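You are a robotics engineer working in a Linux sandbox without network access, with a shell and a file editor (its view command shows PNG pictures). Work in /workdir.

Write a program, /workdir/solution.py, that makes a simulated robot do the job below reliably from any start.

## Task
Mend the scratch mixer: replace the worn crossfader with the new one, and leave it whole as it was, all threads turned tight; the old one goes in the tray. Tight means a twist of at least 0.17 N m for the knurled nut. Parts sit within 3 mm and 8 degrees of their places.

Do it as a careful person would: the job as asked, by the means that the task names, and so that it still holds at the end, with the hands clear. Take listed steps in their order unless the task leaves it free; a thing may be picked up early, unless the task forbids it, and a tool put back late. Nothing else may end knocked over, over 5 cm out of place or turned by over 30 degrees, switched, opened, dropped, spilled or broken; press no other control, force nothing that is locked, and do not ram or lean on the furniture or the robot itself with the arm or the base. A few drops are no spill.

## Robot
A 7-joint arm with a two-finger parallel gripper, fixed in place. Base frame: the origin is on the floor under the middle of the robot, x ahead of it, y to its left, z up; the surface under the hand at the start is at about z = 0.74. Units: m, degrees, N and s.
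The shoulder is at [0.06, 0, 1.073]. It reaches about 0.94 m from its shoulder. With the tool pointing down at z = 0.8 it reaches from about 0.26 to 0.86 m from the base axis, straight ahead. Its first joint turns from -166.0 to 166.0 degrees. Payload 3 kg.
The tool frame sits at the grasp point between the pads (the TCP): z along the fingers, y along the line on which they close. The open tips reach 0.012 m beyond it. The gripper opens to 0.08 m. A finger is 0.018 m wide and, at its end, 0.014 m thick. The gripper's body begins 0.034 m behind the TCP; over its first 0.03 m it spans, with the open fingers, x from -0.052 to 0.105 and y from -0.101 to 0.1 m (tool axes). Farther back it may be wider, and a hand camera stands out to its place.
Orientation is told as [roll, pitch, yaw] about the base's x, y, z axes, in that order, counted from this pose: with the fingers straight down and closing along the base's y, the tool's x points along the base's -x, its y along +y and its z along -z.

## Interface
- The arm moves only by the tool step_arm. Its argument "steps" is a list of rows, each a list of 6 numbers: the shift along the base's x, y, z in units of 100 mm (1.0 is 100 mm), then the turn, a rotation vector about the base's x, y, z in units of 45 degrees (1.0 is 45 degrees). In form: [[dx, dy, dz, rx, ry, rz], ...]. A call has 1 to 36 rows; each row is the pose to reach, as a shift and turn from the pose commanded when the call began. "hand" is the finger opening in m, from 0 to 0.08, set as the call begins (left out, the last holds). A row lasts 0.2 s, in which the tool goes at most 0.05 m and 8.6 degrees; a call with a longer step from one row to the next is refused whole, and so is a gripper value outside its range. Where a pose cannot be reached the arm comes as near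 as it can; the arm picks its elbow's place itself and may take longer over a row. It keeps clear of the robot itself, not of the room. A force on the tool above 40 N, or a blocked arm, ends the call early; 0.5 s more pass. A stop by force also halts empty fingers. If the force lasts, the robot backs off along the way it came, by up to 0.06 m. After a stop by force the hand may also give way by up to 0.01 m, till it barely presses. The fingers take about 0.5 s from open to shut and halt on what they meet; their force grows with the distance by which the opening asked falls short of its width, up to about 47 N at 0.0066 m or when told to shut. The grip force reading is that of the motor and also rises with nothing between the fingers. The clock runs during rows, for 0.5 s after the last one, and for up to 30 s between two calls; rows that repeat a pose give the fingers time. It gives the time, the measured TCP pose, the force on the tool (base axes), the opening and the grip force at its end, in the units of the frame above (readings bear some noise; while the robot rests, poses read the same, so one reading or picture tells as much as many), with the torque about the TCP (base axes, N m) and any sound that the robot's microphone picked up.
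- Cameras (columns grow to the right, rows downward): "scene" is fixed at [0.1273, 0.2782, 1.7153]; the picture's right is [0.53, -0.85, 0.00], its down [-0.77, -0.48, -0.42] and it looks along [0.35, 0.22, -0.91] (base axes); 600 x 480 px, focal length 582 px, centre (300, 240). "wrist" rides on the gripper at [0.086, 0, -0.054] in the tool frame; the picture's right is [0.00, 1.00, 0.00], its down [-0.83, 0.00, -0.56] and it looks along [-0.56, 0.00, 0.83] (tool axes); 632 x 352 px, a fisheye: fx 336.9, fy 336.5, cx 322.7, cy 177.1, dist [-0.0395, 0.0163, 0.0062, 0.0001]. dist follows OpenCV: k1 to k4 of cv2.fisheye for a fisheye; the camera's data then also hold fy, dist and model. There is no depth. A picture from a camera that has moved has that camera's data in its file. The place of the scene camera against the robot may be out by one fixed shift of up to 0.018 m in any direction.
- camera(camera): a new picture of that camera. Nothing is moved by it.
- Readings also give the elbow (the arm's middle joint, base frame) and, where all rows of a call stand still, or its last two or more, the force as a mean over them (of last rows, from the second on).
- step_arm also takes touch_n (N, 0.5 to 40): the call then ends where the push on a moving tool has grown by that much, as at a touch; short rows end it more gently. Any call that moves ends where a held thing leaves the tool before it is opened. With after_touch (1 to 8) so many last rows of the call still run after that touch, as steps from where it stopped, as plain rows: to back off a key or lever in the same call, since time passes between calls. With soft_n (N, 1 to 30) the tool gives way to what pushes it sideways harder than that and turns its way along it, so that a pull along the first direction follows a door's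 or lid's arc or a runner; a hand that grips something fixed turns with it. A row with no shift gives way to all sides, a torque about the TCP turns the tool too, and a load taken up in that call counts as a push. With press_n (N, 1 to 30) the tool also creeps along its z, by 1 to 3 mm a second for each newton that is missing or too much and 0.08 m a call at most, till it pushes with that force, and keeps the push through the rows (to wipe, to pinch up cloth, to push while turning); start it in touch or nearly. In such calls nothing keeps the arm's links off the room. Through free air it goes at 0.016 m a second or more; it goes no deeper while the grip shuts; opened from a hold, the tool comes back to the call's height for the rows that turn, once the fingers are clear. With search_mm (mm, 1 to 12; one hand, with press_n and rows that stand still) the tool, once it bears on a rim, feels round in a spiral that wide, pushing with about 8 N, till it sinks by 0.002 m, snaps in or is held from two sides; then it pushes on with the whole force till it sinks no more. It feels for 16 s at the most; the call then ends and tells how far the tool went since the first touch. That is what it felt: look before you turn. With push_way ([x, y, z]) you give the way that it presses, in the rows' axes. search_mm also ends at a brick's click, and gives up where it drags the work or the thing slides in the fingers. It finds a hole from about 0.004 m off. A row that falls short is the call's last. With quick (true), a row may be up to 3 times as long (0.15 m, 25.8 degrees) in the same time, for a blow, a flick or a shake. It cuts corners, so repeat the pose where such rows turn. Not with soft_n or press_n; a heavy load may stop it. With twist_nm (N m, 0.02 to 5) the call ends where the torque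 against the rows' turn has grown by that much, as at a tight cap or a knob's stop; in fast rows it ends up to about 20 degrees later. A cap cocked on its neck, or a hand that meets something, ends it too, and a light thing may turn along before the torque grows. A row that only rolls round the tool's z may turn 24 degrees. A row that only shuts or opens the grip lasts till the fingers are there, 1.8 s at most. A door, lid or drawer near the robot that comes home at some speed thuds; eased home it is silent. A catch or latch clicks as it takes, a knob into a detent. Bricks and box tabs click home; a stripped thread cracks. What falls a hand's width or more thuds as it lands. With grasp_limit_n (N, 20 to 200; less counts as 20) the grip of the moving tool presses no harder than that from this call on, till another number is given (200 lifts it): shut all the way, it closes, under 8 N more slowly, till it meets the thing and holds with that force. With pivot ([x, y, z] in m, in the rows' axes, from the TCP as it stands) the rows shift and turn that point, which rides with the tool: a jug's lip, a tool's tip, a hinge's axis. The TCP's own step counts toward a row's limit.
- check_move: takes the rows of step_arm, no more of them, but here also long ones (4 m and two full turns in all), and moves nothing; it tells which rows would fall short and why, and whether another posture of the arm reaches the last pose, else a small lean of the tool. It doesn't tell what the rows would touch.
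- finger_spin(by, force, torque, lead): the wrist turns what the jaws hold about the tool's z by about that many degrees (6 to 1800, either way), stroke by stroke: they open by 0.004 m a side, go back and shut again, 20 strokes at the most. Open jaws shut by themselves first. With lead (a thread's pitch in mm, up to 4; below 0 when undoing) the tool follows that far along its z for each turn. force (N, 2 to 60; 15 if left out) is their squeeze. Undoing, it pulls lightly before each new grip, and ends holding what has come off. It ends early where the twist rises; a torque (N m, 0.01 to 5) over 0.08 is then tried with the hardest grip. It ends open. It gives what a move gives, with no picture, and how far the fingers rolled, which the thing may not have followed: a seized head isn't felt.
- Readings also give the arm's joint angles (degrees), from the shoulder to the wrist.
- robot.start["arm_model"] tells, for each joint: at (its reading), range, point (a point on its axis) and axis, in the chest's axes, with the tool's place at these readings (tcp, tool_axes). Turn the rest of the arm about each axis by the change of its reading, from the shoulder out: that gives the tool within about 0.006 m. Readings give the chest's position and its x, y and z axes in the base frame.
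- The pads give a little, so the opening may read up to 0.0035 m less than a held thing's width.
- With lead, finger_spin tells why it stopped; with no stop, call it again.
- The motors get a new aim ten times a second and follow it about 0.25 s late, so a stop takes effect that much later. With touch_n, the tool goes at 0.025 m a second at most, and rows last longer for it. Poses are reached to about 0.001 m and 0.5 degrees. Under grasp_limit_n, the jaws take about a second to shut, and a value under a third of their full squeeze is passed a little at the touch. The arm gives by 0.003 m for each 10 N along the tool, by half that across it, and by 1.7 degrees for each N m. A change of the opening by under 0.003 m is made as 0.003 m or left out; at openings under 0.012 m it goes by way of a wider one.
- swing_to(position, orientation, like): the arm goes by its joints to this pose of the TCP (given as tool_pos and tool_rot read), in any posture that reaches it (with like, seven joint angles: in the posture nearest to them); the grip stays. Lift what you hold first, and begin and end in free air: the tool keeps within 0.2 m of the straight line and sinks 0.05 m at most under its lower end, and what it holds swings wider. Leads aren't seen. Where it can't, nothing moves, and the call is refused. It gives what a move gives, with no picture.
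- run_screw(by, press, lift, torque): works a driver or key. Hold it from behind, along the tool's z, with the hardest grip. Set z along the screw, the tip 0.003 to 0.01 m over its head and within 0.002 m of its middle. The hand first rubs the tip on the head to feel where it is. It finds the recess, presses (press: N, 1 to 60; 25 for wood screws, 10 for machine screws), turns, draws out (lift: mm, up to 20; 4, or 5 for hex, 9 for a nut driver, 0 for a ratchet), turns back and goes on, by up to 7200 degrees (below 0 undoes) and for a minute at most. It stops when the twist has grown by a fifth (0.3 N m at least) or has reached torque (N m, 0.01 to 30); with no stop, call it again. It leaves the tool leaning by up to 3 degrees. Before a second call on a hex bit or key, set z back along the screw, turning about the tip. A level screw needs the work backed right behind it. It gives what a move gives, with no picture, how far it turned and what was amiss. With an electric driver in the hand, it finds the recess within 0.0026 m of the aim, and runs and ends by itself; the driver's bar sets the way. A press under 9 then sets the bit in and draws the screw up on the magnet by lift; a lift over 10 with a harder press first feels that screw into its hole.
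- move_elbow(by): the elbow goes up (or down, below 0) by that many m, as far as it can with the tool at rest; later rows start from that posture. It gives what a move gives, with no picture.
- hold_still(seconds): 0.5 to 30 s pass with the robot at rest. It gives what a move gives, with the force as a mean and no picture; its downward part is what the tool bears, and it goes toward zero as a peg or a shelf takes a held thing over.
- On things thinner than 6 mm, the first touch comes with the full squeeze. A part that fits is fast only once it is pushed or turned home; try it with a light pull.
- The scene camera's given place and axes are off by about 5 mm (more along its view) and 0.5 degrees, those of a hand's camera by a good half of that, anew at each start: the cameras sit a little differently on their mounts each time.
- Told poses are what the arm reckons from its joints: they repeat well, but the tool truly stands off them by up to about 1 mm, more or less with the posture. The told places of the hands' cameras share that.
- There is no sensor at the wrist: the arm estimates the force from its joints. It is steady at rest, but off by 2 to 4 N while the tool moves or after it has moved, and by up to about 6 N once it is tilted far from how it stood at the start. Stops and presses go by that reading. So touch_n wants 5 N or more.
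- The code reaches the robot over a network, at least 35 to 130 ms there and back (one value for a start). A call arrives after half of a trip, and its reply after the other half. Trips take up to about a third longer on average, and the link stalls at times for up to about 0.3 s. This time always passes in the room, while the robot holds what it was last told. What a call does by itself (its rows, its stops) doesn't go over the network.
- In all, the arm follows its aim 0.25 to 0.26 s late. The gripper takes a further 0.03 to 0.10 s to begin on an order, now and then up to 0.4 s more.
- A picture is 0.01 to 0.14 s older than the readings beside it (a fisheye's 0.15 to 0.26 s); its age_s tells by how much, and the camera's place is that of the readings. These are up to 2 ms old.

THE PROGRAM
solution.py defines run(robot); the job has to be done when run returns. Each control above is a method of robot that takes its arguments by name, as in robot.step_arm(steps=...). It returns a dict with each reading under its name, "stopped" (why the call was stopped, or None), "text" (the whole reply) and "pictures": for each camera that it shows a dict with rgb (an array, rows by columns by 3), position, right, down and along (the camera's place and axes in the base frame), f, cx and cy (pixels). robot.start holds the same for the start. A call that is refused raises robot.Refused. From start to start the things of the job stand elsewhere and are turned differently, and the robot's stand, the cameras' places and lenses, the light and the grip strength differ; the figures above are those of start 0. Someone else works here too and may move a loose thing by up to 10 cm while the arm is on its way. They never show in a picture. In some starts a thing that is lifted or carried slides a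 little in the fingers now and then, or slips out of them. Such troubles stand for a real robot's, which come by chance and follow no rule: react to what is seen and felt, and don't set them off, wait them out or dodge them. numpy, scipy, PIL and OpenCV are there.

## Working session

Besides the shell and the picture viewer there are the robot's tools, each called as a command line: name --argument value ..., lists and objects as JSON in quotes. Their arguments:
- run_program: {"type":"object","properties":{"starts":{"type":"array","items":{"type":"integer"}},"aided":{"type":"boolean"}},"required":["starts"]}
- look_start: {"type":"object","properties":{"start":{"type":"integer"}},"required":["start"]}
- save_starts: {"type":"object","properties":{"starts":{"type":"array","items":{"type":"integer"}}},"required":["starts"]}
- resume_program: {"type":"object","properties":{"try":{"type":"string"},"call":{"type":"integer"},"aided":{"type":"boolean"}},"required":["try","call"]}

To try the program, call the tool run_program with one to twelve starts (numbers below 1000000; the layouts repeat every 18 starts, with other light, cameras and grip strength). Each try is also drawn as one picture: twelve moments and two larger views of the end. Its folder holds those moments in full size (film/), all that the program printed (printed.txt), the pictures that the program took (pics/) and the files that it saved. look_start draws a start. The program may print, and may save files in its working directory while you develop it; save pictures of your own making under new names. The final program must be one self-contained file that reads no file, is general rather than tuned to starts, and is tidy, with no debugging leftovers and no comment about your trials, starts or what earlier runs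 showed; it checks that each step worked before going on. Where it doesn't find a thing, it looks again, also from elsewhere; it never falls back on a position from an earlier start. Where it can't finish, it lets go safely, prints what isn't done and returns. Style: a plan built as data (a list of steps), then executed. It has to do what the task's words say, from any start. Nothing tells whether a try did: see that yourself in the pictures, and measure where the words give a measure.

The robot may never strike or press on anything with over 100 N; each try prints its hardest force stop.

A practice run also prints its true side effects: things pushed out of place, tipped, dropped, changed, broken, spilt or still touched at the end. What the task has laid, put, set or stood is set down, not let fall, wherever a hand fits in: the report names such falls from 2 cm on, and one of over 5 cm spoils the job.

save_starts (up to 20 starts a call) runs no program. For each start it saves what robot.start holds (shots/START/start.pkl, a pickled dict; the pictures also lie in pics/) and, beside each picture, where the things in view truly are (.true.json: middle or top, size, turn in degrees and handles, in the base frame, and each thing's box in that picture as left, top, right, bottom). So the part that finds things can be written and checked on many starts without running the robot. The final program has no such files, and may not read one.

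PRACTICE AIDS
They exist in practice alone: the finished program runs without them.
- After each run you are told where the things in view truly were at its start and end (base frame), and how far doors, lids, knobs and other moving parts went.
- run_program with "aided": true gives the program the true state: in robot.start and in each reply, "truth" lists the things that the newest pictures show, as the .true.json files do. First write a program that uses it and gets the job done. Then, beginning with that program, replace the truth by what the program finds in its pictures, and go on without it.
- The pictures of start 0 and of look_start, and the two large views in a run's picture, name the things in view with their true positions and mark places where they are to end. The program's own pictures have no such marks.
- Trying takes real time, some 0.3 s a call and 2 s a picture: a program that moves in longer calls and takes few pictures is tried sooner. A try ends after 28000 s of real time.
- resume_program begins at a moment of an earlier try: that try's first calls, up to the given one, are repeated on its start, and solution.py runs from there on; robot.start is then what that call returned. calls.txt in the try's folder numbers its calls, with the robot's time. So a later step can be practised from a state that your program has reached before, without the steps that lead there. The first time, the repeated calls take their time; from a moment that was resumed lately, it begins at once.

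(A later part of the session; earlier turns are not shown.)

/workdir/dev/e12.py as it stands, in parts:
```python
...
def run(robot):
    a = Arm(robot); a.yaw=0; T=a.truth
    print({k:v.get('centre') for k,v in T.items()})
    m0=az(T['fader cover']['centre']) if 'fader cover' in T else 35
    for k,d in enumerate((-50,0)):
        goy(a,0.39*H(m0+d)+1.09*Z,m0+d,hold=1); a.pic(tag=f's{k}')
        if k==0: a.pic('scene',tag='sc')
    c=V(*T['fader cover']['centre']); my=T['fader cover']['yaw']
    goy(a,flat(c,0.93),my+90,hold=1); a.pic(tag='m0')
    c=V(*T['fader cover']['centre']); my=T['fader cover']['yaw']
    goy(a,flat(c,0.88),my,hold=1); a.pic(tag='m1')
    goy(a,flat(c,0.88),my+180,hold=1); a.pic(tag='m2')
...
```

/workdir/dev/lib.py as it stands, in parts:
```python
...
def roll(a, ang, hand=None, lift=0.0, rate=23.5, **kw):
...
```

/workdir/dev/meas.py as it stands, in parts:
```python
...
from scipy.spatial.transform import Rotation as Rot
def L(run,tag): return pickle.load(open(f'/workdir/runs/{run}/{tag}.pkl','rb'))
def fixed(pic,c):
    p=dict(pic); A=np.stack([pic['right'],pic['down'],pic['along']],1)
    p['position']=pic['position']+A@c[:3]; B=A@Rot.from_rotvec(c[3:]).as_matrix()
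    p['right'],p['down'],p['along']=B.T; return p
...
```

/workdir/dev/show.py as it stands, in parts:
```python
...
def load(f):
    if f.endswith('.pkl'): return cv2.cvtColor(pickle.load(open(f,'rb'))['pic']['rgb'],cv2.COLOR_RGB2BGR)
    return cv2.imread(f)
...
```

View /tmp/a.png

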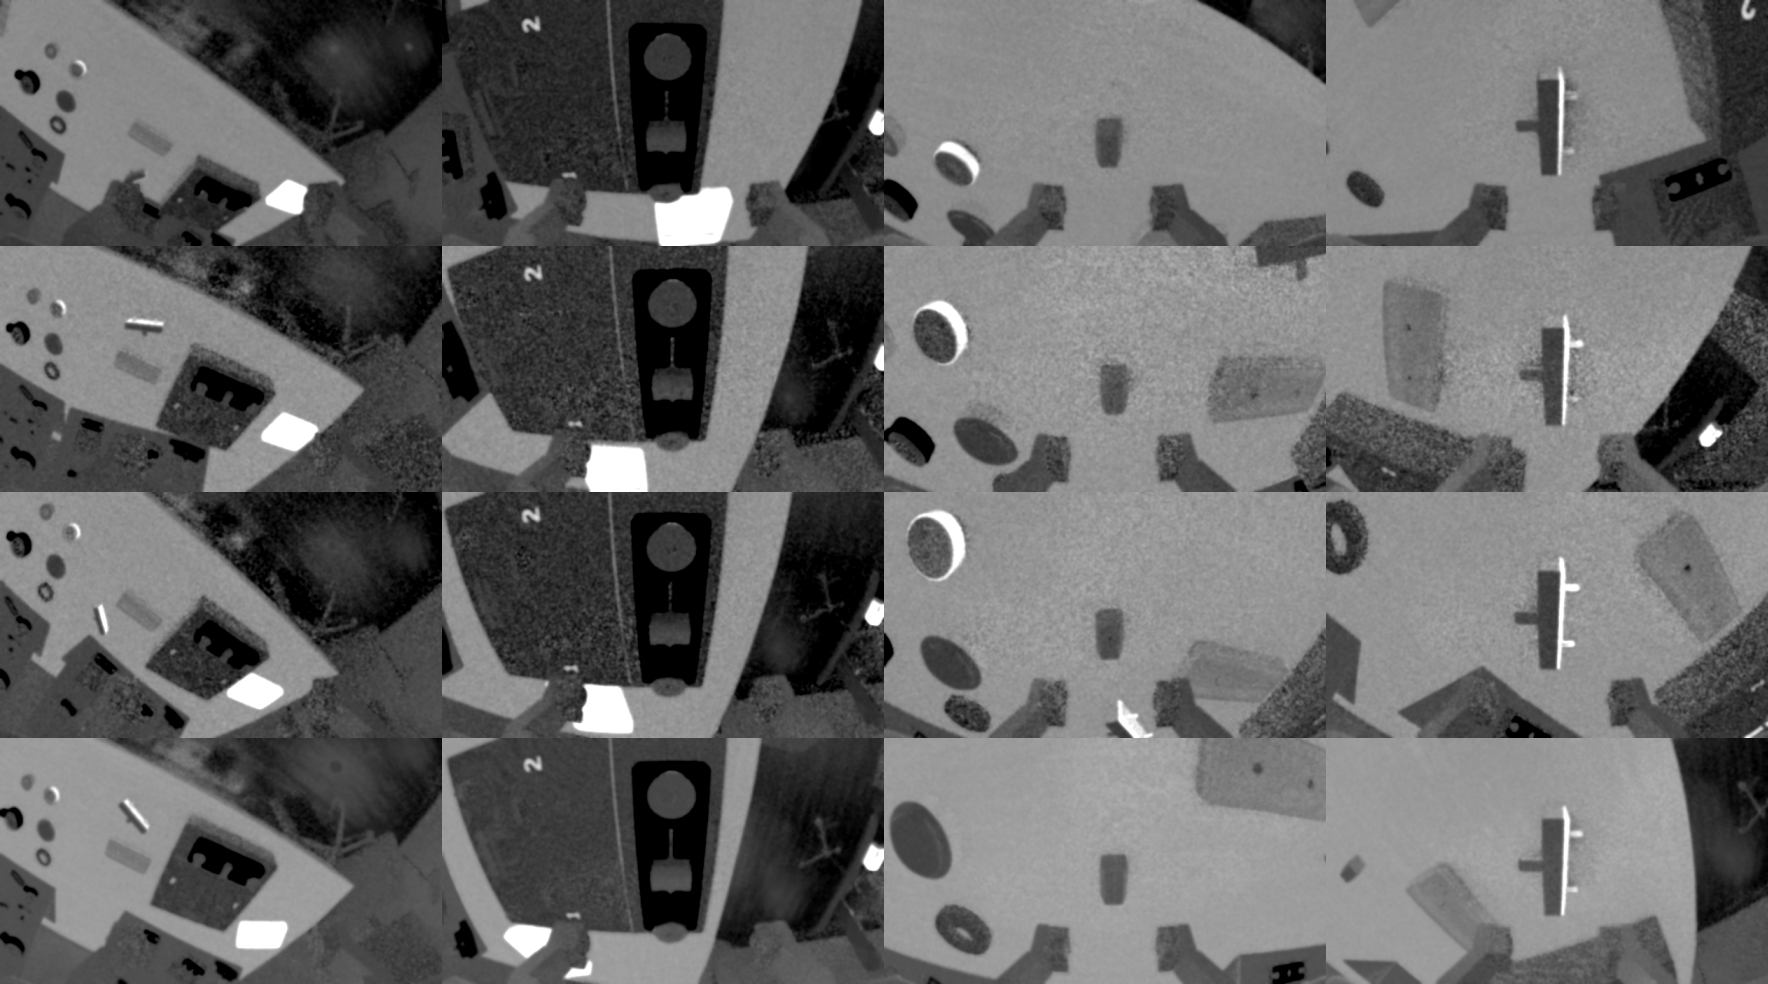

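```bash
mkdir -p /workdir/src; cd /workdir; cat > src/a_head.py <<'EOF'
"""Replace the worn crossfader of a scratch mixer and put the mixer together again.

Things are found by fitting models of them to the pictures. The job is the list PLAN at the
end of the file; every step looks first, checks its own result and is tried again if need be.
Lengths are in metres and angles in degrees, except in the part drawings (millimetres).
A pose is a 4 x 4 matrix in the base frame.
"""
import cv2
import numpy as np
from scipy import ndimage
from scipy.spatial.transform import Rotation

TABLE_Z = 0.74
UP = np.array([0.0, 0.0, 1.0])


# ------------------------------------------------------------------ poses

def shift(x=0.0, y=0.0, z=0.0):
    pose = np.eye(4)
    pose[:3, 3] = x, y, z
    return pose


def turn(x=0.0, y=0.0, z=0.0):
    """The pose that turns by this rotation vector."""
    pose = np.eye(4)
    pose[:3, :3] = Rotation.from_rotvec([x, y, z], degrees=True).as_matrix()
    return pose


def inverse(pose):
    return np.linalg.inv(pose)


def apply(pose, points):
    return np.asarray(points) @ pose[:3, :3].T + pose[:3, 3]


def place_of(pose):
    return pose[:3, 3].copy()


def turn_between(first, second):
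    """The rotation vector, in base axes, that takes the first pose's axes to the second's."""
    return Rotation.from_matrix(second[:3, :3] @ first[:3, :3].T).as_rotvec(degrees=True)


def angle_between(first, second):
    return np.degrees(np.arccos(np.clip(np.dot(unit(first), unit(second)), -1, 1)))


def nudged(pose, change):
    """The pose shifted and turned about its own origin, both in base axes."""
    result = turn(*change[3:]) @ pose
    result[:3, 3] = pose[:3, 3] + change[:3]
    return result


def unit(vectors):
    vectors = np.asarray(vectors, float)
    return vectors / np.maximum(np.linalg.norm(vectors, axis=-1, keepdims=True), 1e-12)


def bearing(vector):
    return np.degrees(np.arctan2(vector[1], vector[0]))


def heading(angle):
    return np.array([np.cos(np.radians(angle)), np.sin(np.radians(angle)), 0.0])


def wrap(angle, period=360.0):
    return (angle + period / 2) % period - period / 2


def apart(first, second):
    """The level distance between two places."""
    return float(np.hypot(*(np.asarray(first)[:2] - np.asarray(second)[:2])))

EOF
cat > src/b_shapes.py <<'EOF'

# ------------------------------------------------------------------ part drawings

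def circle(diameter, x=0.0, y=0.0, sides=16):
    angles = (np.arange(sides) + 0.5) * 2 * np.pi / sides
    radius = diameter / 2 / np.cos(np.pi / sides)
    return np.stack([x + radius * np.cos(angles), y + radius * np.sin(angles)], 1)


def rectangle(length, width, x=0.0, y=0.0, corner=0.0):
    signs = np.array([[1, 1], [-1, 1], [-1, -1], [1, -1]])
    corners = signs * [length / 2 - corner, width / 2 - corner] + [x, y]
    return np.repeat(corners, 3, 0) + circle(2 * corner, sides=12) if corner else corners


class Shape:
    """Convex solids with a colour each, and points along their edges."""

    SPACING = 3.0

    def __init__(self, **fields):
        self.__dict__.update(fields)

    @classmethod
    def prism(cls, outline, low, high, colour, top=None, contrast=0, traced=True):
        """A solid between two outlines. Contrast marks print lighter (+1) or darker (-1)."""
        below = np.c_[outline, np.full(len(outline), low)]
        above = np.c_[outline if top is None else top, np.full(len(outline), high)]
        sides = unit(np.cross(np.roll(below, -1, 0) - below, above - below))
        edges = []
        for i, side in enumerate(sides):
            after = (i + 1) % len(sides)
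            edges.append((above[i], above[after], side, UP))
            if not contrast:
                edges.append((below[i], below[after], side, -UP))
                edges.append((below[i], above[i], side, sides[i - 1]))
        rows = []
        for start, end, face, other in edges if traced else []:
            length = np.linalg.norm(end - start)
            count = int(np.ceil(length / max(cls.SPACING, length / 24))) if length > 1.0 else 0
            for part in (np.arange(count) + 0.5) / max(count, 1):
                point = (start + part * (end - start)) / 1000
                rows.append([point, (end - start) / length, face, other])
        rows = np.reshape(rows, (-1, 4, 3))
        levels = np.r_[(sides * below).sum(1), high, -low] / 1000
        return cls(normals=np.vstack([sides, UP, -UP]), levels=levels,
                   counts=np.array([len(levels)]), colours=np.array([colour]),
                   corners=np.vstack([below, above]) / 1000, points=rows[:, 0],
                   directions=rows[:, 1:], contrasts=np.full(len(rows), contrast))

    @classmethod
    def marking(cls, outline, level, colour, contrast):
        return cls.prism(outline, level - 0.05, level + 0.05, colour, contrast=contrast)

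    @classmethod
    def join(cls, *shapes):
        return cls(**{name: np.concatenate([vars(shape)[name] for shape in shapes])
                      for name in vars(shapes[0])})

    def at(self, pose):
        normals = self.normals @ pose[:3, :3].T
        moved = dict(normals=normals, levels=self.levels + normals @ pose[:3, 3],
                     corners=apply(pose, self.corners), points=apply(pose, self.points),
                     directions=self.directions @ pose[:3, :3].T)
        return Shape(**{**vars(self), **moved})

    def cast(self, origin, rays):
        """How far each unit ray goes before it hits, and which solid it hits."""
        slope = (rays @ self.normals.T).astype(np.float32)
        slope[slope == 0] = 1e-9
        reach = (self.levels - self.normals @ origin).astype(np.float32) / slope
        starts = np.cumsum(self.counts) - self.counts
        enter = np.maximum.reduceat(np.where(slope < 0, reach, -np.inf), starts, axis=1)
        leave = np.minimum.reduceat(np.where(slope > 0, reach, np.inf), starts, axis=1)
        hits = np.where((enter < leave) & (enter > 0), enter, np.inf)
        return hits.min(1), hits.argmin(1)

    def middle(self):
        return (self.corners.min(0) + self.corners.max(0)) / 2


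def draw_mixer():
    """The origin is on the table, under the middle of the crossfader; y points to the back."""
    solids = [Shape.prism(rectangle(190, 220, y=76, corner=6), 0, 55, "black"),
              Shape.marking(rectangle(176, 1.4, y=36.5), 55, "any", +1)]
    for side in (-1, 1):
        solids += [Shape.prism(circle(5.4, 51 * side, sides=12), 55, 82, "any"),
                   Shape.marking(circle(10, 22 * side), 55, "any", +1),
                   Shape.marking(circle(6, 22 * side), 55.1, "any", -1)]
    return Shape.join(*solids)


def draw_cover():
    solids = [Shape.prism(rectangle(126, 40), 0, 18, "red"),
              Shape.marking(rectangle(56, 4.6), 18, "any", -1)]
    for side in (-1, 1):
        solids.append(Shape.marking(circle(6.4, 51 * side), 18, "any", -1))
        solids += [Shape.marking(rectangle(0.9, 8, x, 12 * side), 18, "any", +1)
                   for x in (-22.5, 0, 22.5)]
    return Shape.join(*solids)


def draw_nut():
    return Shape.join(Shape.prism(circle(13), 0, 4, "any", traced=False),
                      Shape.prism(circle(24, sides=24), 4, 15, "any"),
                      Shape.prism(circle(24, sides=24), 14.9, 15.02, "grey", traced=False),
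                      Shape.marking(circle(5.8), 15, "any", -1))


def draw_cap():
    return Shape.join(Shape.prism(rectangle(15, 24), 0, 8, "grey"),
                      Shape.prism(rectangle(15, 24), 8, 17, "grey", top=rectangle(9, 23)),
                      Shape.marking(rectangle(1.4, 20), 17, "any", -1))


def draw_fader(case, board):
    """The origin is under the middle of the circuit board, between the pins."""
    return Shape.join(Shape.prism(rectangle(74, 22), 0, 1.6, board),
                      Shape.prism(rectangle(74, 22), 1.6, 14, case),
                      Shape.prism(rectangle(8, 3), 14, 30, "grey"),
                      Shape.marking(rectangle(53, 3.6), 14, "any", -1),
                      *[Shape.prism(circle(4, x, sides=12), -10, 0, "gold") for x in (-22, 22)])


def draw_tray():
    return Shape.prism(rectangle(126, 96, corner=8), 0, 25, "yellow",
                       top=rectangle(132, 102, corner=8))


def draw_fingers(gap):
    """Both fingers in the tool frame, drawn a little large."""
    inner = 500 * gap
    tip = rectangle(21, 18, y=inner + 8)
    finger = Shape.join(
        Shape.prism(tip, -16, 13, "any", traced=False),
        Shape.prism(rectangle(30, 36, y=inner + 36), -40, -8, "any", top=tip, traced=False))
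    return Shape.join(finger, finger.at(turn(z=180)))

EOF
cat > src/c_eye.py <<'EOF'

# ------------------------------------------------------------------ seeing

# Log colours are told as lightness, greenness and warmth, counted from those of the table.
TONES = np.array([[1 / 3, 1 / 3, 1 / 3], [-0.5, 1.0, -0.5], [1.0, 0.0, -1.0]], np.float32)
SOFTNESS = np.array([0.3, 0.04, 0.1], np.float32)
EDGE_WEIGHTS = np.array([1.0, 2.5, 0.8], np.float32)
COLOURS = {
    "table": ((-9.0, -0.055, -0.25), (9.0, 0.075, 0.28)),
    "grey": ((-1.0, -0.22, -0.25), (9.0, -0.05, 0.3)),
    "black": ((-9.0, -0.24, -0.45), (-0.3, -0.04, 0.25)),
    "red": ((-9.0, -1.2, 0.3), (9.0, -0.27, 1.6)),
    "rust": ((-9.0, -0.25, 0.3), (0.3, 0.05, 1.3)),
    "board": ((-9.0, 0.07, -0.9), (9.0, 1.0, 0.3)),
    "gold": ((-9.0, -0.05, 0.35), (9.0, 1.0, 2.5)),
    "yellow": ((-9.0, 0.16, 0.8), (9.0, 0.9, 2.5)),
}
UNSEEN = 0.4


class View:
    """One picture with its camera. The screen is whatever stands in front: fingers, a load."""

    def __init__(self, picture, trim=np.eye(4), screen=None):
        self.told = np.eye(4)
        self.told[:3] = np.column_stack(
            [picture[key] for key in ("right", "down", "along", "position")])
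        self.set_trim(trim)
        self.focal = np.array([picture["f"], picture.get("fy", picture["f"])])
        self.centre = np.array([picture["cx"], picture["cy"]])
        self.bend = picture["dist"] if picture.get("model") == "fisheye" else None
        self.screen = screen
        self.rgb = np.asarray(picture["rgb"], np.float32) + 2
        self.size = np.array(self.rgb.shape[1::-1])
        tones = np.log(cv2.GaussianBlur(self.rgb, (0, 0), 1.2)) @ TONES.T
        some = tones[::4, ::4].reshape(-1, 3)
        greenish = some[(abs(some[:, 1] - 0.16) < 0.08) & (abs(some[:, 2] - 0.15) < 0.35)]
        table = np.median(greenish, 0) if len(greenish) > 200 else [4.3, 0.14, 0.15]
        self.tones = tones - np.float32(table)
        self.matches = {}

    def set_trim(self, trim):
        self.pose = self.told @ trim
        self.eye = place_of(self.pose)

    def bent(self, angle):
        square = angle * angle
        k1, k2, k3, k4 = self.bend
        return 1 + square * (k1 + square * (k2 + square * (k3 + square * k4)))

    def project(self, points):
        local = (np.asarray(points) - self.eye) @ self.pose[:3, :3]
        if self.bend is None:
            return local[..., :2] / np.maximum(local[..., 2:], 1e-6) * self.focal + self.centre
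        radius = np.maximum(np.hypot(local[..., :1], local[..., 1:2]), 1e-12)
        angle = np.arctan2(radius, local[..., 2:])
        return local[..., :2] * angle * self.bent(angle) / radius * self.focal + self.centre

    def rays(self, pixels):
        flat = (np.asarray(pixels) - self.centre) / self.focal
        depth = np.ones_like(flat[..., :1])
        if self.bend is not None:
            angle = radius = np.maximum(np.hypot(flat[..., :1], flat[..., 1:]), 1e-12)
            for _ in range(4):
                angle = radius / self.bent(angle)
            flat, depth = flat / radius * np.sin(angle), np.cos(angle)
        return unit(np.concatenate([flat, depth], -1)) @ self.pose[:3, :3].T

    def on_level(self, pixels, level):
        rays = self.rays(pixels)
        return self.eye + rays * (level - self.eye[2]) / np.minimum(rays[..., 2:], -1e-3)

    def inside(self, pixels, margin=2):
        return ((pixels >= margin) & (pixels <= self.size - 1 - margin)).all(-1)

    def outline(self, shape):
        """The pixels that a shape covers."""
        mask = np.zeros(self.size[::-1], np.uint8)
        ends = np.cumsum(2 * (shape.counts - 2))
        for corners in np.split(shape.corners, ends[:-1]):
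            between = [corners + part * (np.roll(corners, step, 0) - corners)
                       for part in (0, 0.25, 0.5, 0.75) for step in (1, len(corners) // 2)]
            pixels = np.clip(self.project(np.vstack(between)), -2000, 2000)
            cv2.fillConvexPoly(mask, cv2.convexHull(np.int32(pixels.round())), 1)
        return mask > 0

    def hidden(self):
        if "hidden" not in self.matches:
            clear = np.zeros(self.size[::-1], bool)
            self.matches["hidden"] = clear if self.screen is None else self.outline(self.screen)
        return self.matches["hidden"]

    def match(self, colour):
        """For each pixel, from 0 to 1, how well it has this colour."""
        if colour not in self.matches:
            low, high = np.float32(COLOURS[colour])
            depth = np.minimum(self.tones - low, high - self.tones) / SOFTNESS
            agreement = np.clip(depth + 0.5, 0, 1)
            self.matches[colour] = agreement[..., 0] * agreement[..., 1] * agreement[..., 2]
            self.matches[colour][self.hidden()] = UNSEEN
        return self.matches[colour]

    def sample(self, image, pixels, outside=UNSEEN):
        """The image's values at a two-dimensional array of pixels."""
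        return cv2.remap(image, np.float32(pixels), None, cv2.INTER_LINEAR,
                         borderMode=cv2.BORDER_CONSTANT, borderValue=outside)


def pixel_grid(corner, counts, stride):
    columns, rows = np.meshgrid(np.arange(counts[0]), np.arange(counts[1]))
    return corner + stride * np.stack([columns, rows], -1)


def colour_search(view, shape, pose, ground, reach):
    """Slide a shape by up to reach to where the colours fit best; gives the score and pose."""
    placed = shape.at(pose)
    middle = placed.middle()
    pixels = view.project(placed.corners)
    low, high = pixels.min(0), pixels.max(0)
    stride = max(1.0, np.sqrt(np.prod(high - low)) / 26)
    corner, counts = low - 3 * stride, np.int32((high - low) / stride) + 8
    rays = view.rays(pixel_grid(corner, counts, stride)).reshape(-1, 3)
    distance, solid = placed.cast(view.eye, rays)
    covered = np.isfinite(distance).reshape(counts[::-1])
    colours = np.where(covered, placed.colours[solid].reshape(covered.shape), "any")
    around = ndimage.binary_dilation(covered, iterations=3) & ~covered
    slack = int(reach * view.focal[0] / np.linalg.norm(middle - view.eye) / stride)
    window = pixel_grid(corner - slack * stride, counts + 2 * slack, stride)

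    def agreement(colour, mask):
        seen = view.sample(view.match(colour), window)
        return cv2.matchTemplate(seen, np.float32(mask), cv2.TM_CCORR) / mask.sum()

    masks = {colour: colours == colour for colour in set(colours.flat) - {"any"}}
    if not masks:
        return 0.0, pose
    weights = {colour: np.sqrt(mask.sum()) for colour, mask in masks.items()}
    within = sum(weights[colour] * agreement(colour, mask) for colour, mask in masks.items())
    scores = within / sum(weights.values()) * (0.2 + 0.8 * agreement(ground, around))
    row, column = np.unravel_index(scores.argmax(), scores.shape)
    pixel = view.project(middle) + stride * (np.array([column, row]) - slack)
    return float(scores.max()), shift(*(view.on_level(pixel, middle[2]) - middle)) @ pose


def likely_places(view, colour, ground, size, level, near, reach, count):
    """Places around near where a patch of this colour and size lies on the ground colour."""
    cell = size / 8
    steps = np.arange(-reach - size, reach + size, cell)
    points = np.stack(np.broadcast_arrays(near[0] + steps[:, None], near[1] + steps, level), -1)
    pixels = view.project(points)
    patch = ndimage.gaussian_filter(view.sample(view.match(colour), pixels, 0.0), 1.5)
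    plain = view.sample(view.match(ground), pixels)
    wide, narrow = ndimage.uniform_filter(plain, 17), ndimage.uniform_filter(plain, 11)
    scores = patch * np.maximum(17 ** 2 * wide - 11 ** 2 * narrow, 0) / (17 ** 2 - 11 ** 2)
    scores[np.hypot(steps[:, None], steps) > reach] = 0
    scores[view.sample(np.float32(view.hidden()), pixels, 1.0) > 0] = 0
    peaks = (scores == ndimage.maximum_filter(scores, 7)) & (scores > 0.06)
    return points[peaks][np.argsort(-scores[peaks])[:count]]


def edge_profiles(view, placed, width):
    """The visible edge points, their normals in the picture, and the edge strength across."""
    offsets = placed.points - view.eye
    rays, distance = unit(offsets), np.linalg.norm(offsets, axis=1)
    tangents, faces, others = placed.directions.transpose(1, 0, 2)
    front, other_front = (rays * faces).sum(1) < 0, (rays * others).sum(1) < 0
    rounded = (faces * others).sum(1) > 0.85
    pixels = view.project(placed.points)
    along = view.project(placed.points + 0.001 * tangents) - pixels
    chosen = np.flatnonzero(np.where(rounded, front != other_front, front | other_front)
                            & view.inside(pixels, 5)
                            & (np.linalg.norm(np.cross(rays, tangents), axis=1) > 0.25))
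    blockers = placed if view.screen is None else Shape.join(placed, view.screen)
    chosen = chosen[blockers.cast(view.eye, rays[chosen])[0] > distance[chosen] - 0.0005]
    pixels, along = pixels[chosen], unit(along[chosen])
    normals = along[:, ::-1] * [1, -1]
    outward = view.project(placed.points[chosen] + 0.001 * faces[chosen]) - pixels
    normals *= np.where((normals * outward).sum(1, keepdims=True) < 0, -1, 1)
    steps = np.arange(-width - 1, width + 1.01, 0.5)
    if not len(chosen):
        return chosen, normals, steps[2:-2], np.zeros((0, len(steps) - 4))
    grid = pixels[:, None] + steps[:, None] * normals[:, None]
    strips = sum(cv2.remap(view.rgb, np.float32(grid + side * along[:, None]), None,
                           cv2.INTER_CUBIC, borderMode=cv2.BORDER_REPLICATE)
                 for side in (-2, -1, 0, 1, 2)) / 5
    slopes = (strips[:, 4:] + strips[:, 3:-1] - strips[:, 1:-3] - strips[:, :-4]) / 2
    slopes = slopes / (strips.mean(1, keepdims=True) + 15) @ TONES.T * EDGE_WEIGHTS
    contrasts = placed.contrasts[chosen, None]
    strength = np.where(contrasts == 0, np.linalg.norm(slopes, axis=2),
                        np.maximum(-contrasts * slopes[..., 0], 0))
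    return chosen, normals, steps[2:-2], strength


def edge_peaks(steps, strength):
    """Where each profile has an edge, and how much each edge counts (0 to 1)."""
    before, here, after = strength[:, :-2], strength[:, 1:-1], strength[:, 2:]
    is_peak = (here >= before) & (here > after)
    places = steps[1:-1] + 0.25 * (before - after) / np.minimum(before - 2 * here + after, -1e-9)
    floor = np.maximum(0.07, 2.0 * np.percentile(strength, 25, axis=1, keepdims=True))
    return np.where(is_peak, places, 0), is_peak * here ** 3 / (here ** 3 + floor ** 3)


def edge_fit(views, shape, pose, freedom, spreads=(4, 2, 1, 0.7), trim=None):
    """Pull a shape onto the edges in the views, and with them the camera's trim if given.

    Freedom tells how far the pose may be off along and about the base's axes. Gives the
    pose, the share of the visible edges that the pictures bear out, and the trim.
    """
    leeway = np.r_[freedom, [0.004] * 3 + [0.5] * 3 if trim is not None else np.zeros(6)]
    free = np.flatnonzero(leeway)
    state, support = np.zeros(12), 0.0

    def unpack(values):
        return nudged(pose, values[:6]), None if trim is None else nudged(trim, values[6:])

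    def seen_at(view, points, values):
        moved, trimmed = unpack(values)
        if trim is not None:
            view.set_trim(trimmed)
        return view.project(apply(moved, points))

    for spread in spreads:
        slopes, places, weights = [], [], []
        for view in views:
            seen_at(view, shape.points[:1], state)
            placed = shape.at(unpack(state)[0])
            chosen, normals, steps, strength = edge_profiles(view, placed, 4 + 2 * int(spread))
            trials = [seen_at(view, shape.points[chosen], state + 0.01 * leeway * np.eye(12)[i])
                      for i in free]
            base = seen_at(view, shape.points[chosen], state)
            slopes.append(100 * ((np.array(trials) - base) * normals).sum(2).T)
            peak_places, peak_weights = edge_peaks(steps, strength)
            places.append(peak_places)
            weights.append(peak_weights)
        slopes, places, weights = np.vstack(slopes), np.vstack(places), np.vstack(weights)
        if len(slopes) < 12:
            return pose, 0.0, trim
        step = np.zeros(len(free))
        for _ in range(8):
            pull = weights * np.exp(-0.5 * ((places - (slopes @ step)[:, None]) / spread) ** 2)
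            pull /= (pull.sum(1, keepdims=True) + 0.15) * (2 * spread) ** 2
            step = np.linalg.solve(slopes.T * pull.sum(1) @ slopes + np.eye(len(free)),
                                   slopes.T @ (pull * places).sum(1) - state[free] / leeway[free])
        state[free] += step * leeway[free]
        misses = places - (slopes @ step)[:, None]
        support = float((weights * np.exp(-0.5 * (misses / 1.2) ** 2)).max(1).mean())
    fitted, trimmed = unpack(state)
    return fitted, support, trimmed

EOF
cat > dev/t.py <<'EOF'
import sys,pickle,json,time,glob
sys.path.insert(0,'/workdir/dev')
for _f in sorted(glob.glob('/workdir/src/[a-y]_*.py')): exec(compile(open(_f).read(),_f,'exec'))
def L(run,tag): return pickle.load(open(f'/workdir/runs/{run}/{tag}.pkl','rb'))
def toolpose(d):
    T=np.eye(4); T[:3,:3]=d['R']; T[:3,3]=d['p']; return T
def mkview(d,trim=np.eye(4)): return View(d['pic'],trim,draw_fingers(d['gap']).at(toolpose(d)))
def tr(d,name): return [t for t in d['truth'] if t['name']==name]
def overlay(view,placed,sc=3,crop=True,pad=25,gain=None,screen=False):
    ch,n,st,s=edge_profiles(view,placed,6); uv=view.project(placed.points[ch])
    rgb=view.rgb-2; lo=np.zeros(2,int); hi=view.size
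    if crop and len(uv): lo=np.maximum(uv.min(0)-pad,0).astype(int); hi=np.minimum(uv.max(0)+pad,view.size).astype(int)
    im=rgb[lo[1]:hi[1],lo[0]:hi[0]]; im=im*(gain or 200/np.percentile(im,99))
    if screen: im=im.copy(); im[view.hidden()[lo[1]:hi[1],lo[0]:hi[0]]]+=[0,0,50]
    if sc>20: sc=sc/max(im.shape[:2])
    im=cv2.resize(im.clip(0,255).astype(np.uint8)[...,::-1],None,fx=sc,fy=sc,interpolation=cv2.INTER_CUBIC)
    if len(uv):
        p,w=edge_peaks(st,s); sup=(w*np.exp(-.5*(p/1.2)**2)).max(1)
        for q,k in zip(uv,sup): cv2.circle(im,tuple(np.int32(((q-lo+.5)*sc-.5)*16)),16,(0,int(255*k),int(255*(1-k))),-1,cv2.LINE_AA,4)
    return im
def sheet(ims,cols,out='/tmp/a.png',labels=None):
    h=max(i.shape[0] for i in ims);w=max(i.shape[1] for i in ims)
    ims=[cv2.copyMakeBorder(i,0,h-i.shape[0],0,w-i.shape[1],0) for i in ims]
    for i,l in zip(ims,labels or []): cv2.putText(i,l,(4,14),0,0.45,(0,255,255),1)
    while len(ims)%cols: ims.append(ims[0]*0)
    cv2.imwrite(out,np.vstack([np.hstack(ims[i:i+cols]) for i in range(0,len(ims),cols)]))
def whole(cap=True,nuts=True,cover=True):
    s=[draw_mixer(),draw_fader('rust','any').at(shift(z=.055))]
    if cover: s.append(draw_cover().at(shift(z=.055)))
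    if nuts: s+=[draw_nut().at(shift(x,0,.073)) for x in (-.051,.051)]
    if cap: s.append(draw_cap().at(shift(z=.075)))
    return Shape.join(*s)
FLAT=[.01,.01,0,0,0,3]
def fmt(p): return '%.2f %.2f %.2f yaw %.2f tilt %.2f'%(*(p[:3,3]*1000),bearing(p[:3,0]),angle_between(p[:3,2],UP))
def fmtt(t): return str(np.round(t[:3,3]*1000,2))+str(np.round(turn_between(np.eye(4),t),2))
EOF
cat > /tmp/t1.py <<'EOF'
exec(open('/workdir/dev/t.py').read())
M=whole(); print(len(M.points),len(M.levels)); out={}
for s in (1,2,3,4,5,6,7,10):
    D=[L(f'013_start{s}',t) for t in ('m0','m1','m2','m3')]; Vs=[mkview(d) for d in D]
    t=tr(D[0],'fader cover')[0]; P=shift(*t['centre'][:2],.74)@turn(z=t['yaw'])
    t0=time.time(); p,sup,trim=edge_fit(Vs,M,P,FLAT,(8,6,4,3,2,1,.7,.7),np.eye(4)); 
    print(s,t['centre'],t['yaw'],'|',fmt(p),round(sup,2),fmtt(trim),round(time.time()-t0,2)); out[s]=(p,trim)
    for v in Vs:
        q,su,_=edge_fit([v],M,p,FLAT); print('      ',np.round((q-p)[:2,3]*1000,2),round(bearing(q[:3,0])-bearing(p[:3,0]),2),round(su,2),end='')
    print()
    if s==2: sheet([overlay(v,M.at(p),1.5,False,screen=True) for v in Vs],2)
pickle.dump(out,open('/workdir/dev/cals.pkl','wb'))
EOF
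python3 /tmp/t1.py
```

```text
2180 450
1 [0.576, 0.466, 0.804] -85.0 | 576.06 466.70 740.00 yaw -85.92 tilt 0.00 0.71 [ 1.21 -0.27 -4.49][-0.44  0.18  0.38] 0.33
       [ 0.11 -0.11] -0.07 0.79       [-0.16  0.12] 0.14 0.79       [-0.16 -0.83] -0.49 0.78       [0.37 0.1 ] 0.03 0.72
2 [0.612, 0.451, 0.804] -96.0 | 612.16 449.80 740.00 yaw -96.42 tilt 0.00 0.8 [-0.47  0.61  2.82][-0.24  0.16  0.12] 0.32
       [-0.06  0.  ] -0.01 0.84       [-0.03 -0.04] 0.11 0.81       [ 0.08 -0.03] -0.19 0.8       [0.06 0.04] 0.04 0.78
3 [0.604, 0.47, 0.804] -88.0 | 603.79 469.36 740.00 yaw -88.06 tilt 0.00 0.7 [-0.33 -0.01  1.35][-0.02 -0.35 -0.26] 0.34
       [0.04 0.44] 0.01 0.77       [0.03 0.05] 0.1 0.71       [0.06 0.05] -0.28 0.76       [-0.01 -0.42] 0.23 0.7
4 [0.458, 0.281, 0.804] -87.0 | 458.07 280.37 740.00 yaw -86.82 tilt 0.00 0.74 [-1.5   0.54 -3.28][0.03 0.1  0.09] 0.33
       [ 0.25 -0.  ] 0.07 0.77       [-0.05  0.16] -0.01 0.77       [-0.06 -0.03] -0.13 0.75       [-0.02 -0.11] 0.17 0.71
5 [0.507, 0.286, 0.804] -89.0 | 505.71 285.90 740.00 yaw -88.00 tilt 0.00 0.72 [-2.24 -0.08 -1.92][ 0.08  0.13 -0.06] 0.35
       [ 0.21 -0.25] 0.01 0.78       [0.05 0.3 ] 0.13 0.79       [-0.2   0.07] -0.07 0.68       [ 0.03 -0.05] 0.13 0.72
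6 [0.438, 0.427, 0.804] -87.0 | 437.99 426.99 740.00 yaw -87.19 tilt 0.00 0.74 [ 0.1  -0.89 -0.86][-0.74 -0.23 -0.12] 0.33
       [-0.3   0.17] 0.04 0.79       [ 0.07 -0.14] -0.0 0.75       [0.16 0.11] -0.25 0.78       [ 0.04 -0.18] 0.28 0.74
7 [0.581, 0.376, 0.804] -85.0 | 580.84 376.35 740.00 yaw -84.72 tilt 0.00 0.79 [-0.07  0.13 -2.08][-0.12  0.2   0.09] 0.33
       [0.05 0.06] 0.01 0.84       [ 0.01 -0.08] 0.15 0.8       [0.13 0.01] -0.27 0.79       [-0.08  0.01] 0.13 0.77
10 [0.674, -0.068, 0.804] -134.0 | 674.90 -66.86 740.00 yaw -133.46 tilt 0.00 0.76 [0.11 0.23 2.9 ][-0.08 -0.01  0.11] 0.32
       [ 0.09 -0.09] 0.03 0.82       [0.1  0.09] 0.16 0.78       [-0.09  0.03] -0.37 0.79       [-0.05 -0.18] 0.28 0.75
```

View /tmp/a.png

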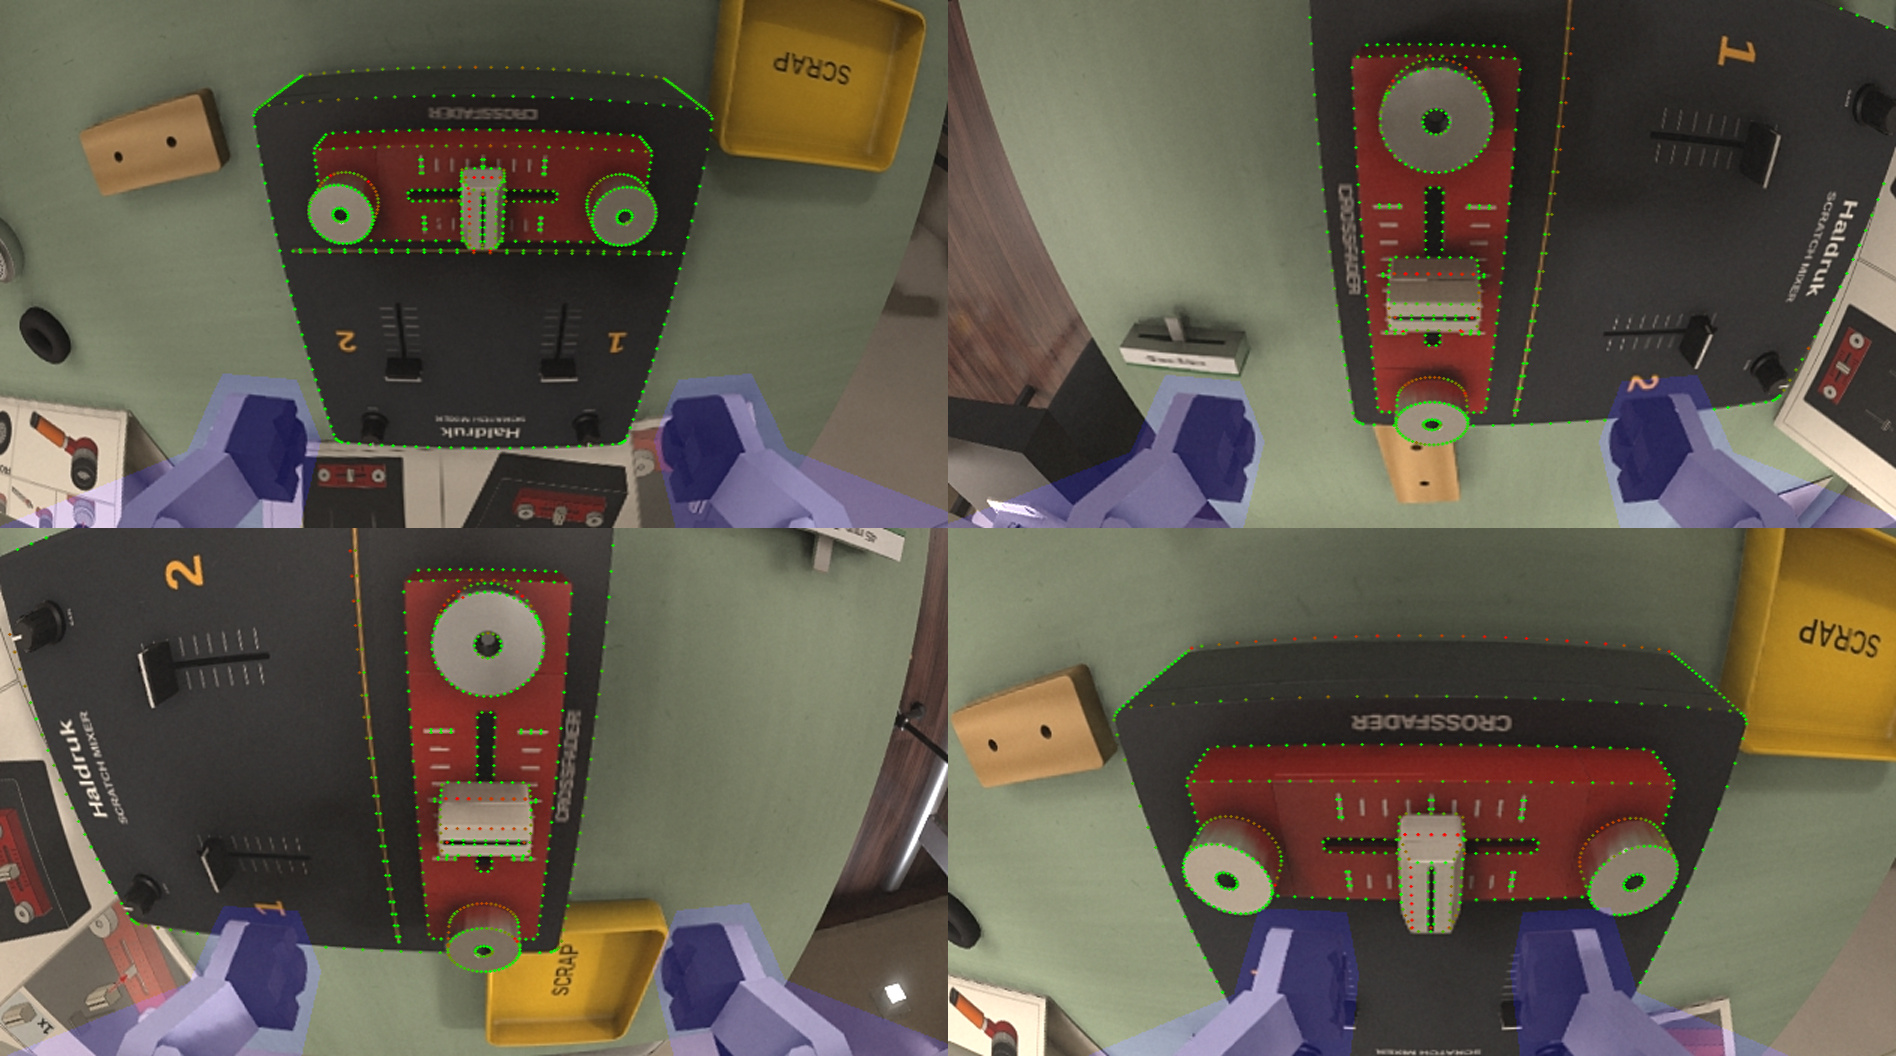

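```bash
cd /workdir; cat > /tmp/t2.py <<'EOF'
exec(open('/workdir/dev/t.py').read())
def crop(run,tag,x0,y0,x1,y1,S=460):
    im=L(run,tag)['pic']['rgb'][y0:y1,x0:x1].astype(np.float32); im=(im*220/np.percentile(im,99)).clip(0,255).astype(np.uint8)[...,::-1]
    s=S/max(im.shape[:2]); return cv2.resize(im,None,fx=s,fy=s,interpolation=cv2.INTER_CUBIC)
sheet([crop('004_start0','cap2',270,235,385,350),crop('002_start0','m4',280,165,380,265),crop('006_start0','nutT2',535,135,635,235),crop('008_start0','n10',420,185,490,255),
 crop('008_start0','n7',0,150,130,280),crop('008_start0','n7',230,210,420,340),crop('006_start0','nutT2',455,65,555,165),crop('006_start0','w2',270,110,390,290),
 crop('004_start0','cap1',70,85,270,230),crop('008_start0','n1',270,140,410,300),crop('008_start0','n12',250,140,400,320),crop('008_start0','n8',200,110,450,260)],4)
EOF
python3 /tmp/t2.py
```

```text
(no output)
```

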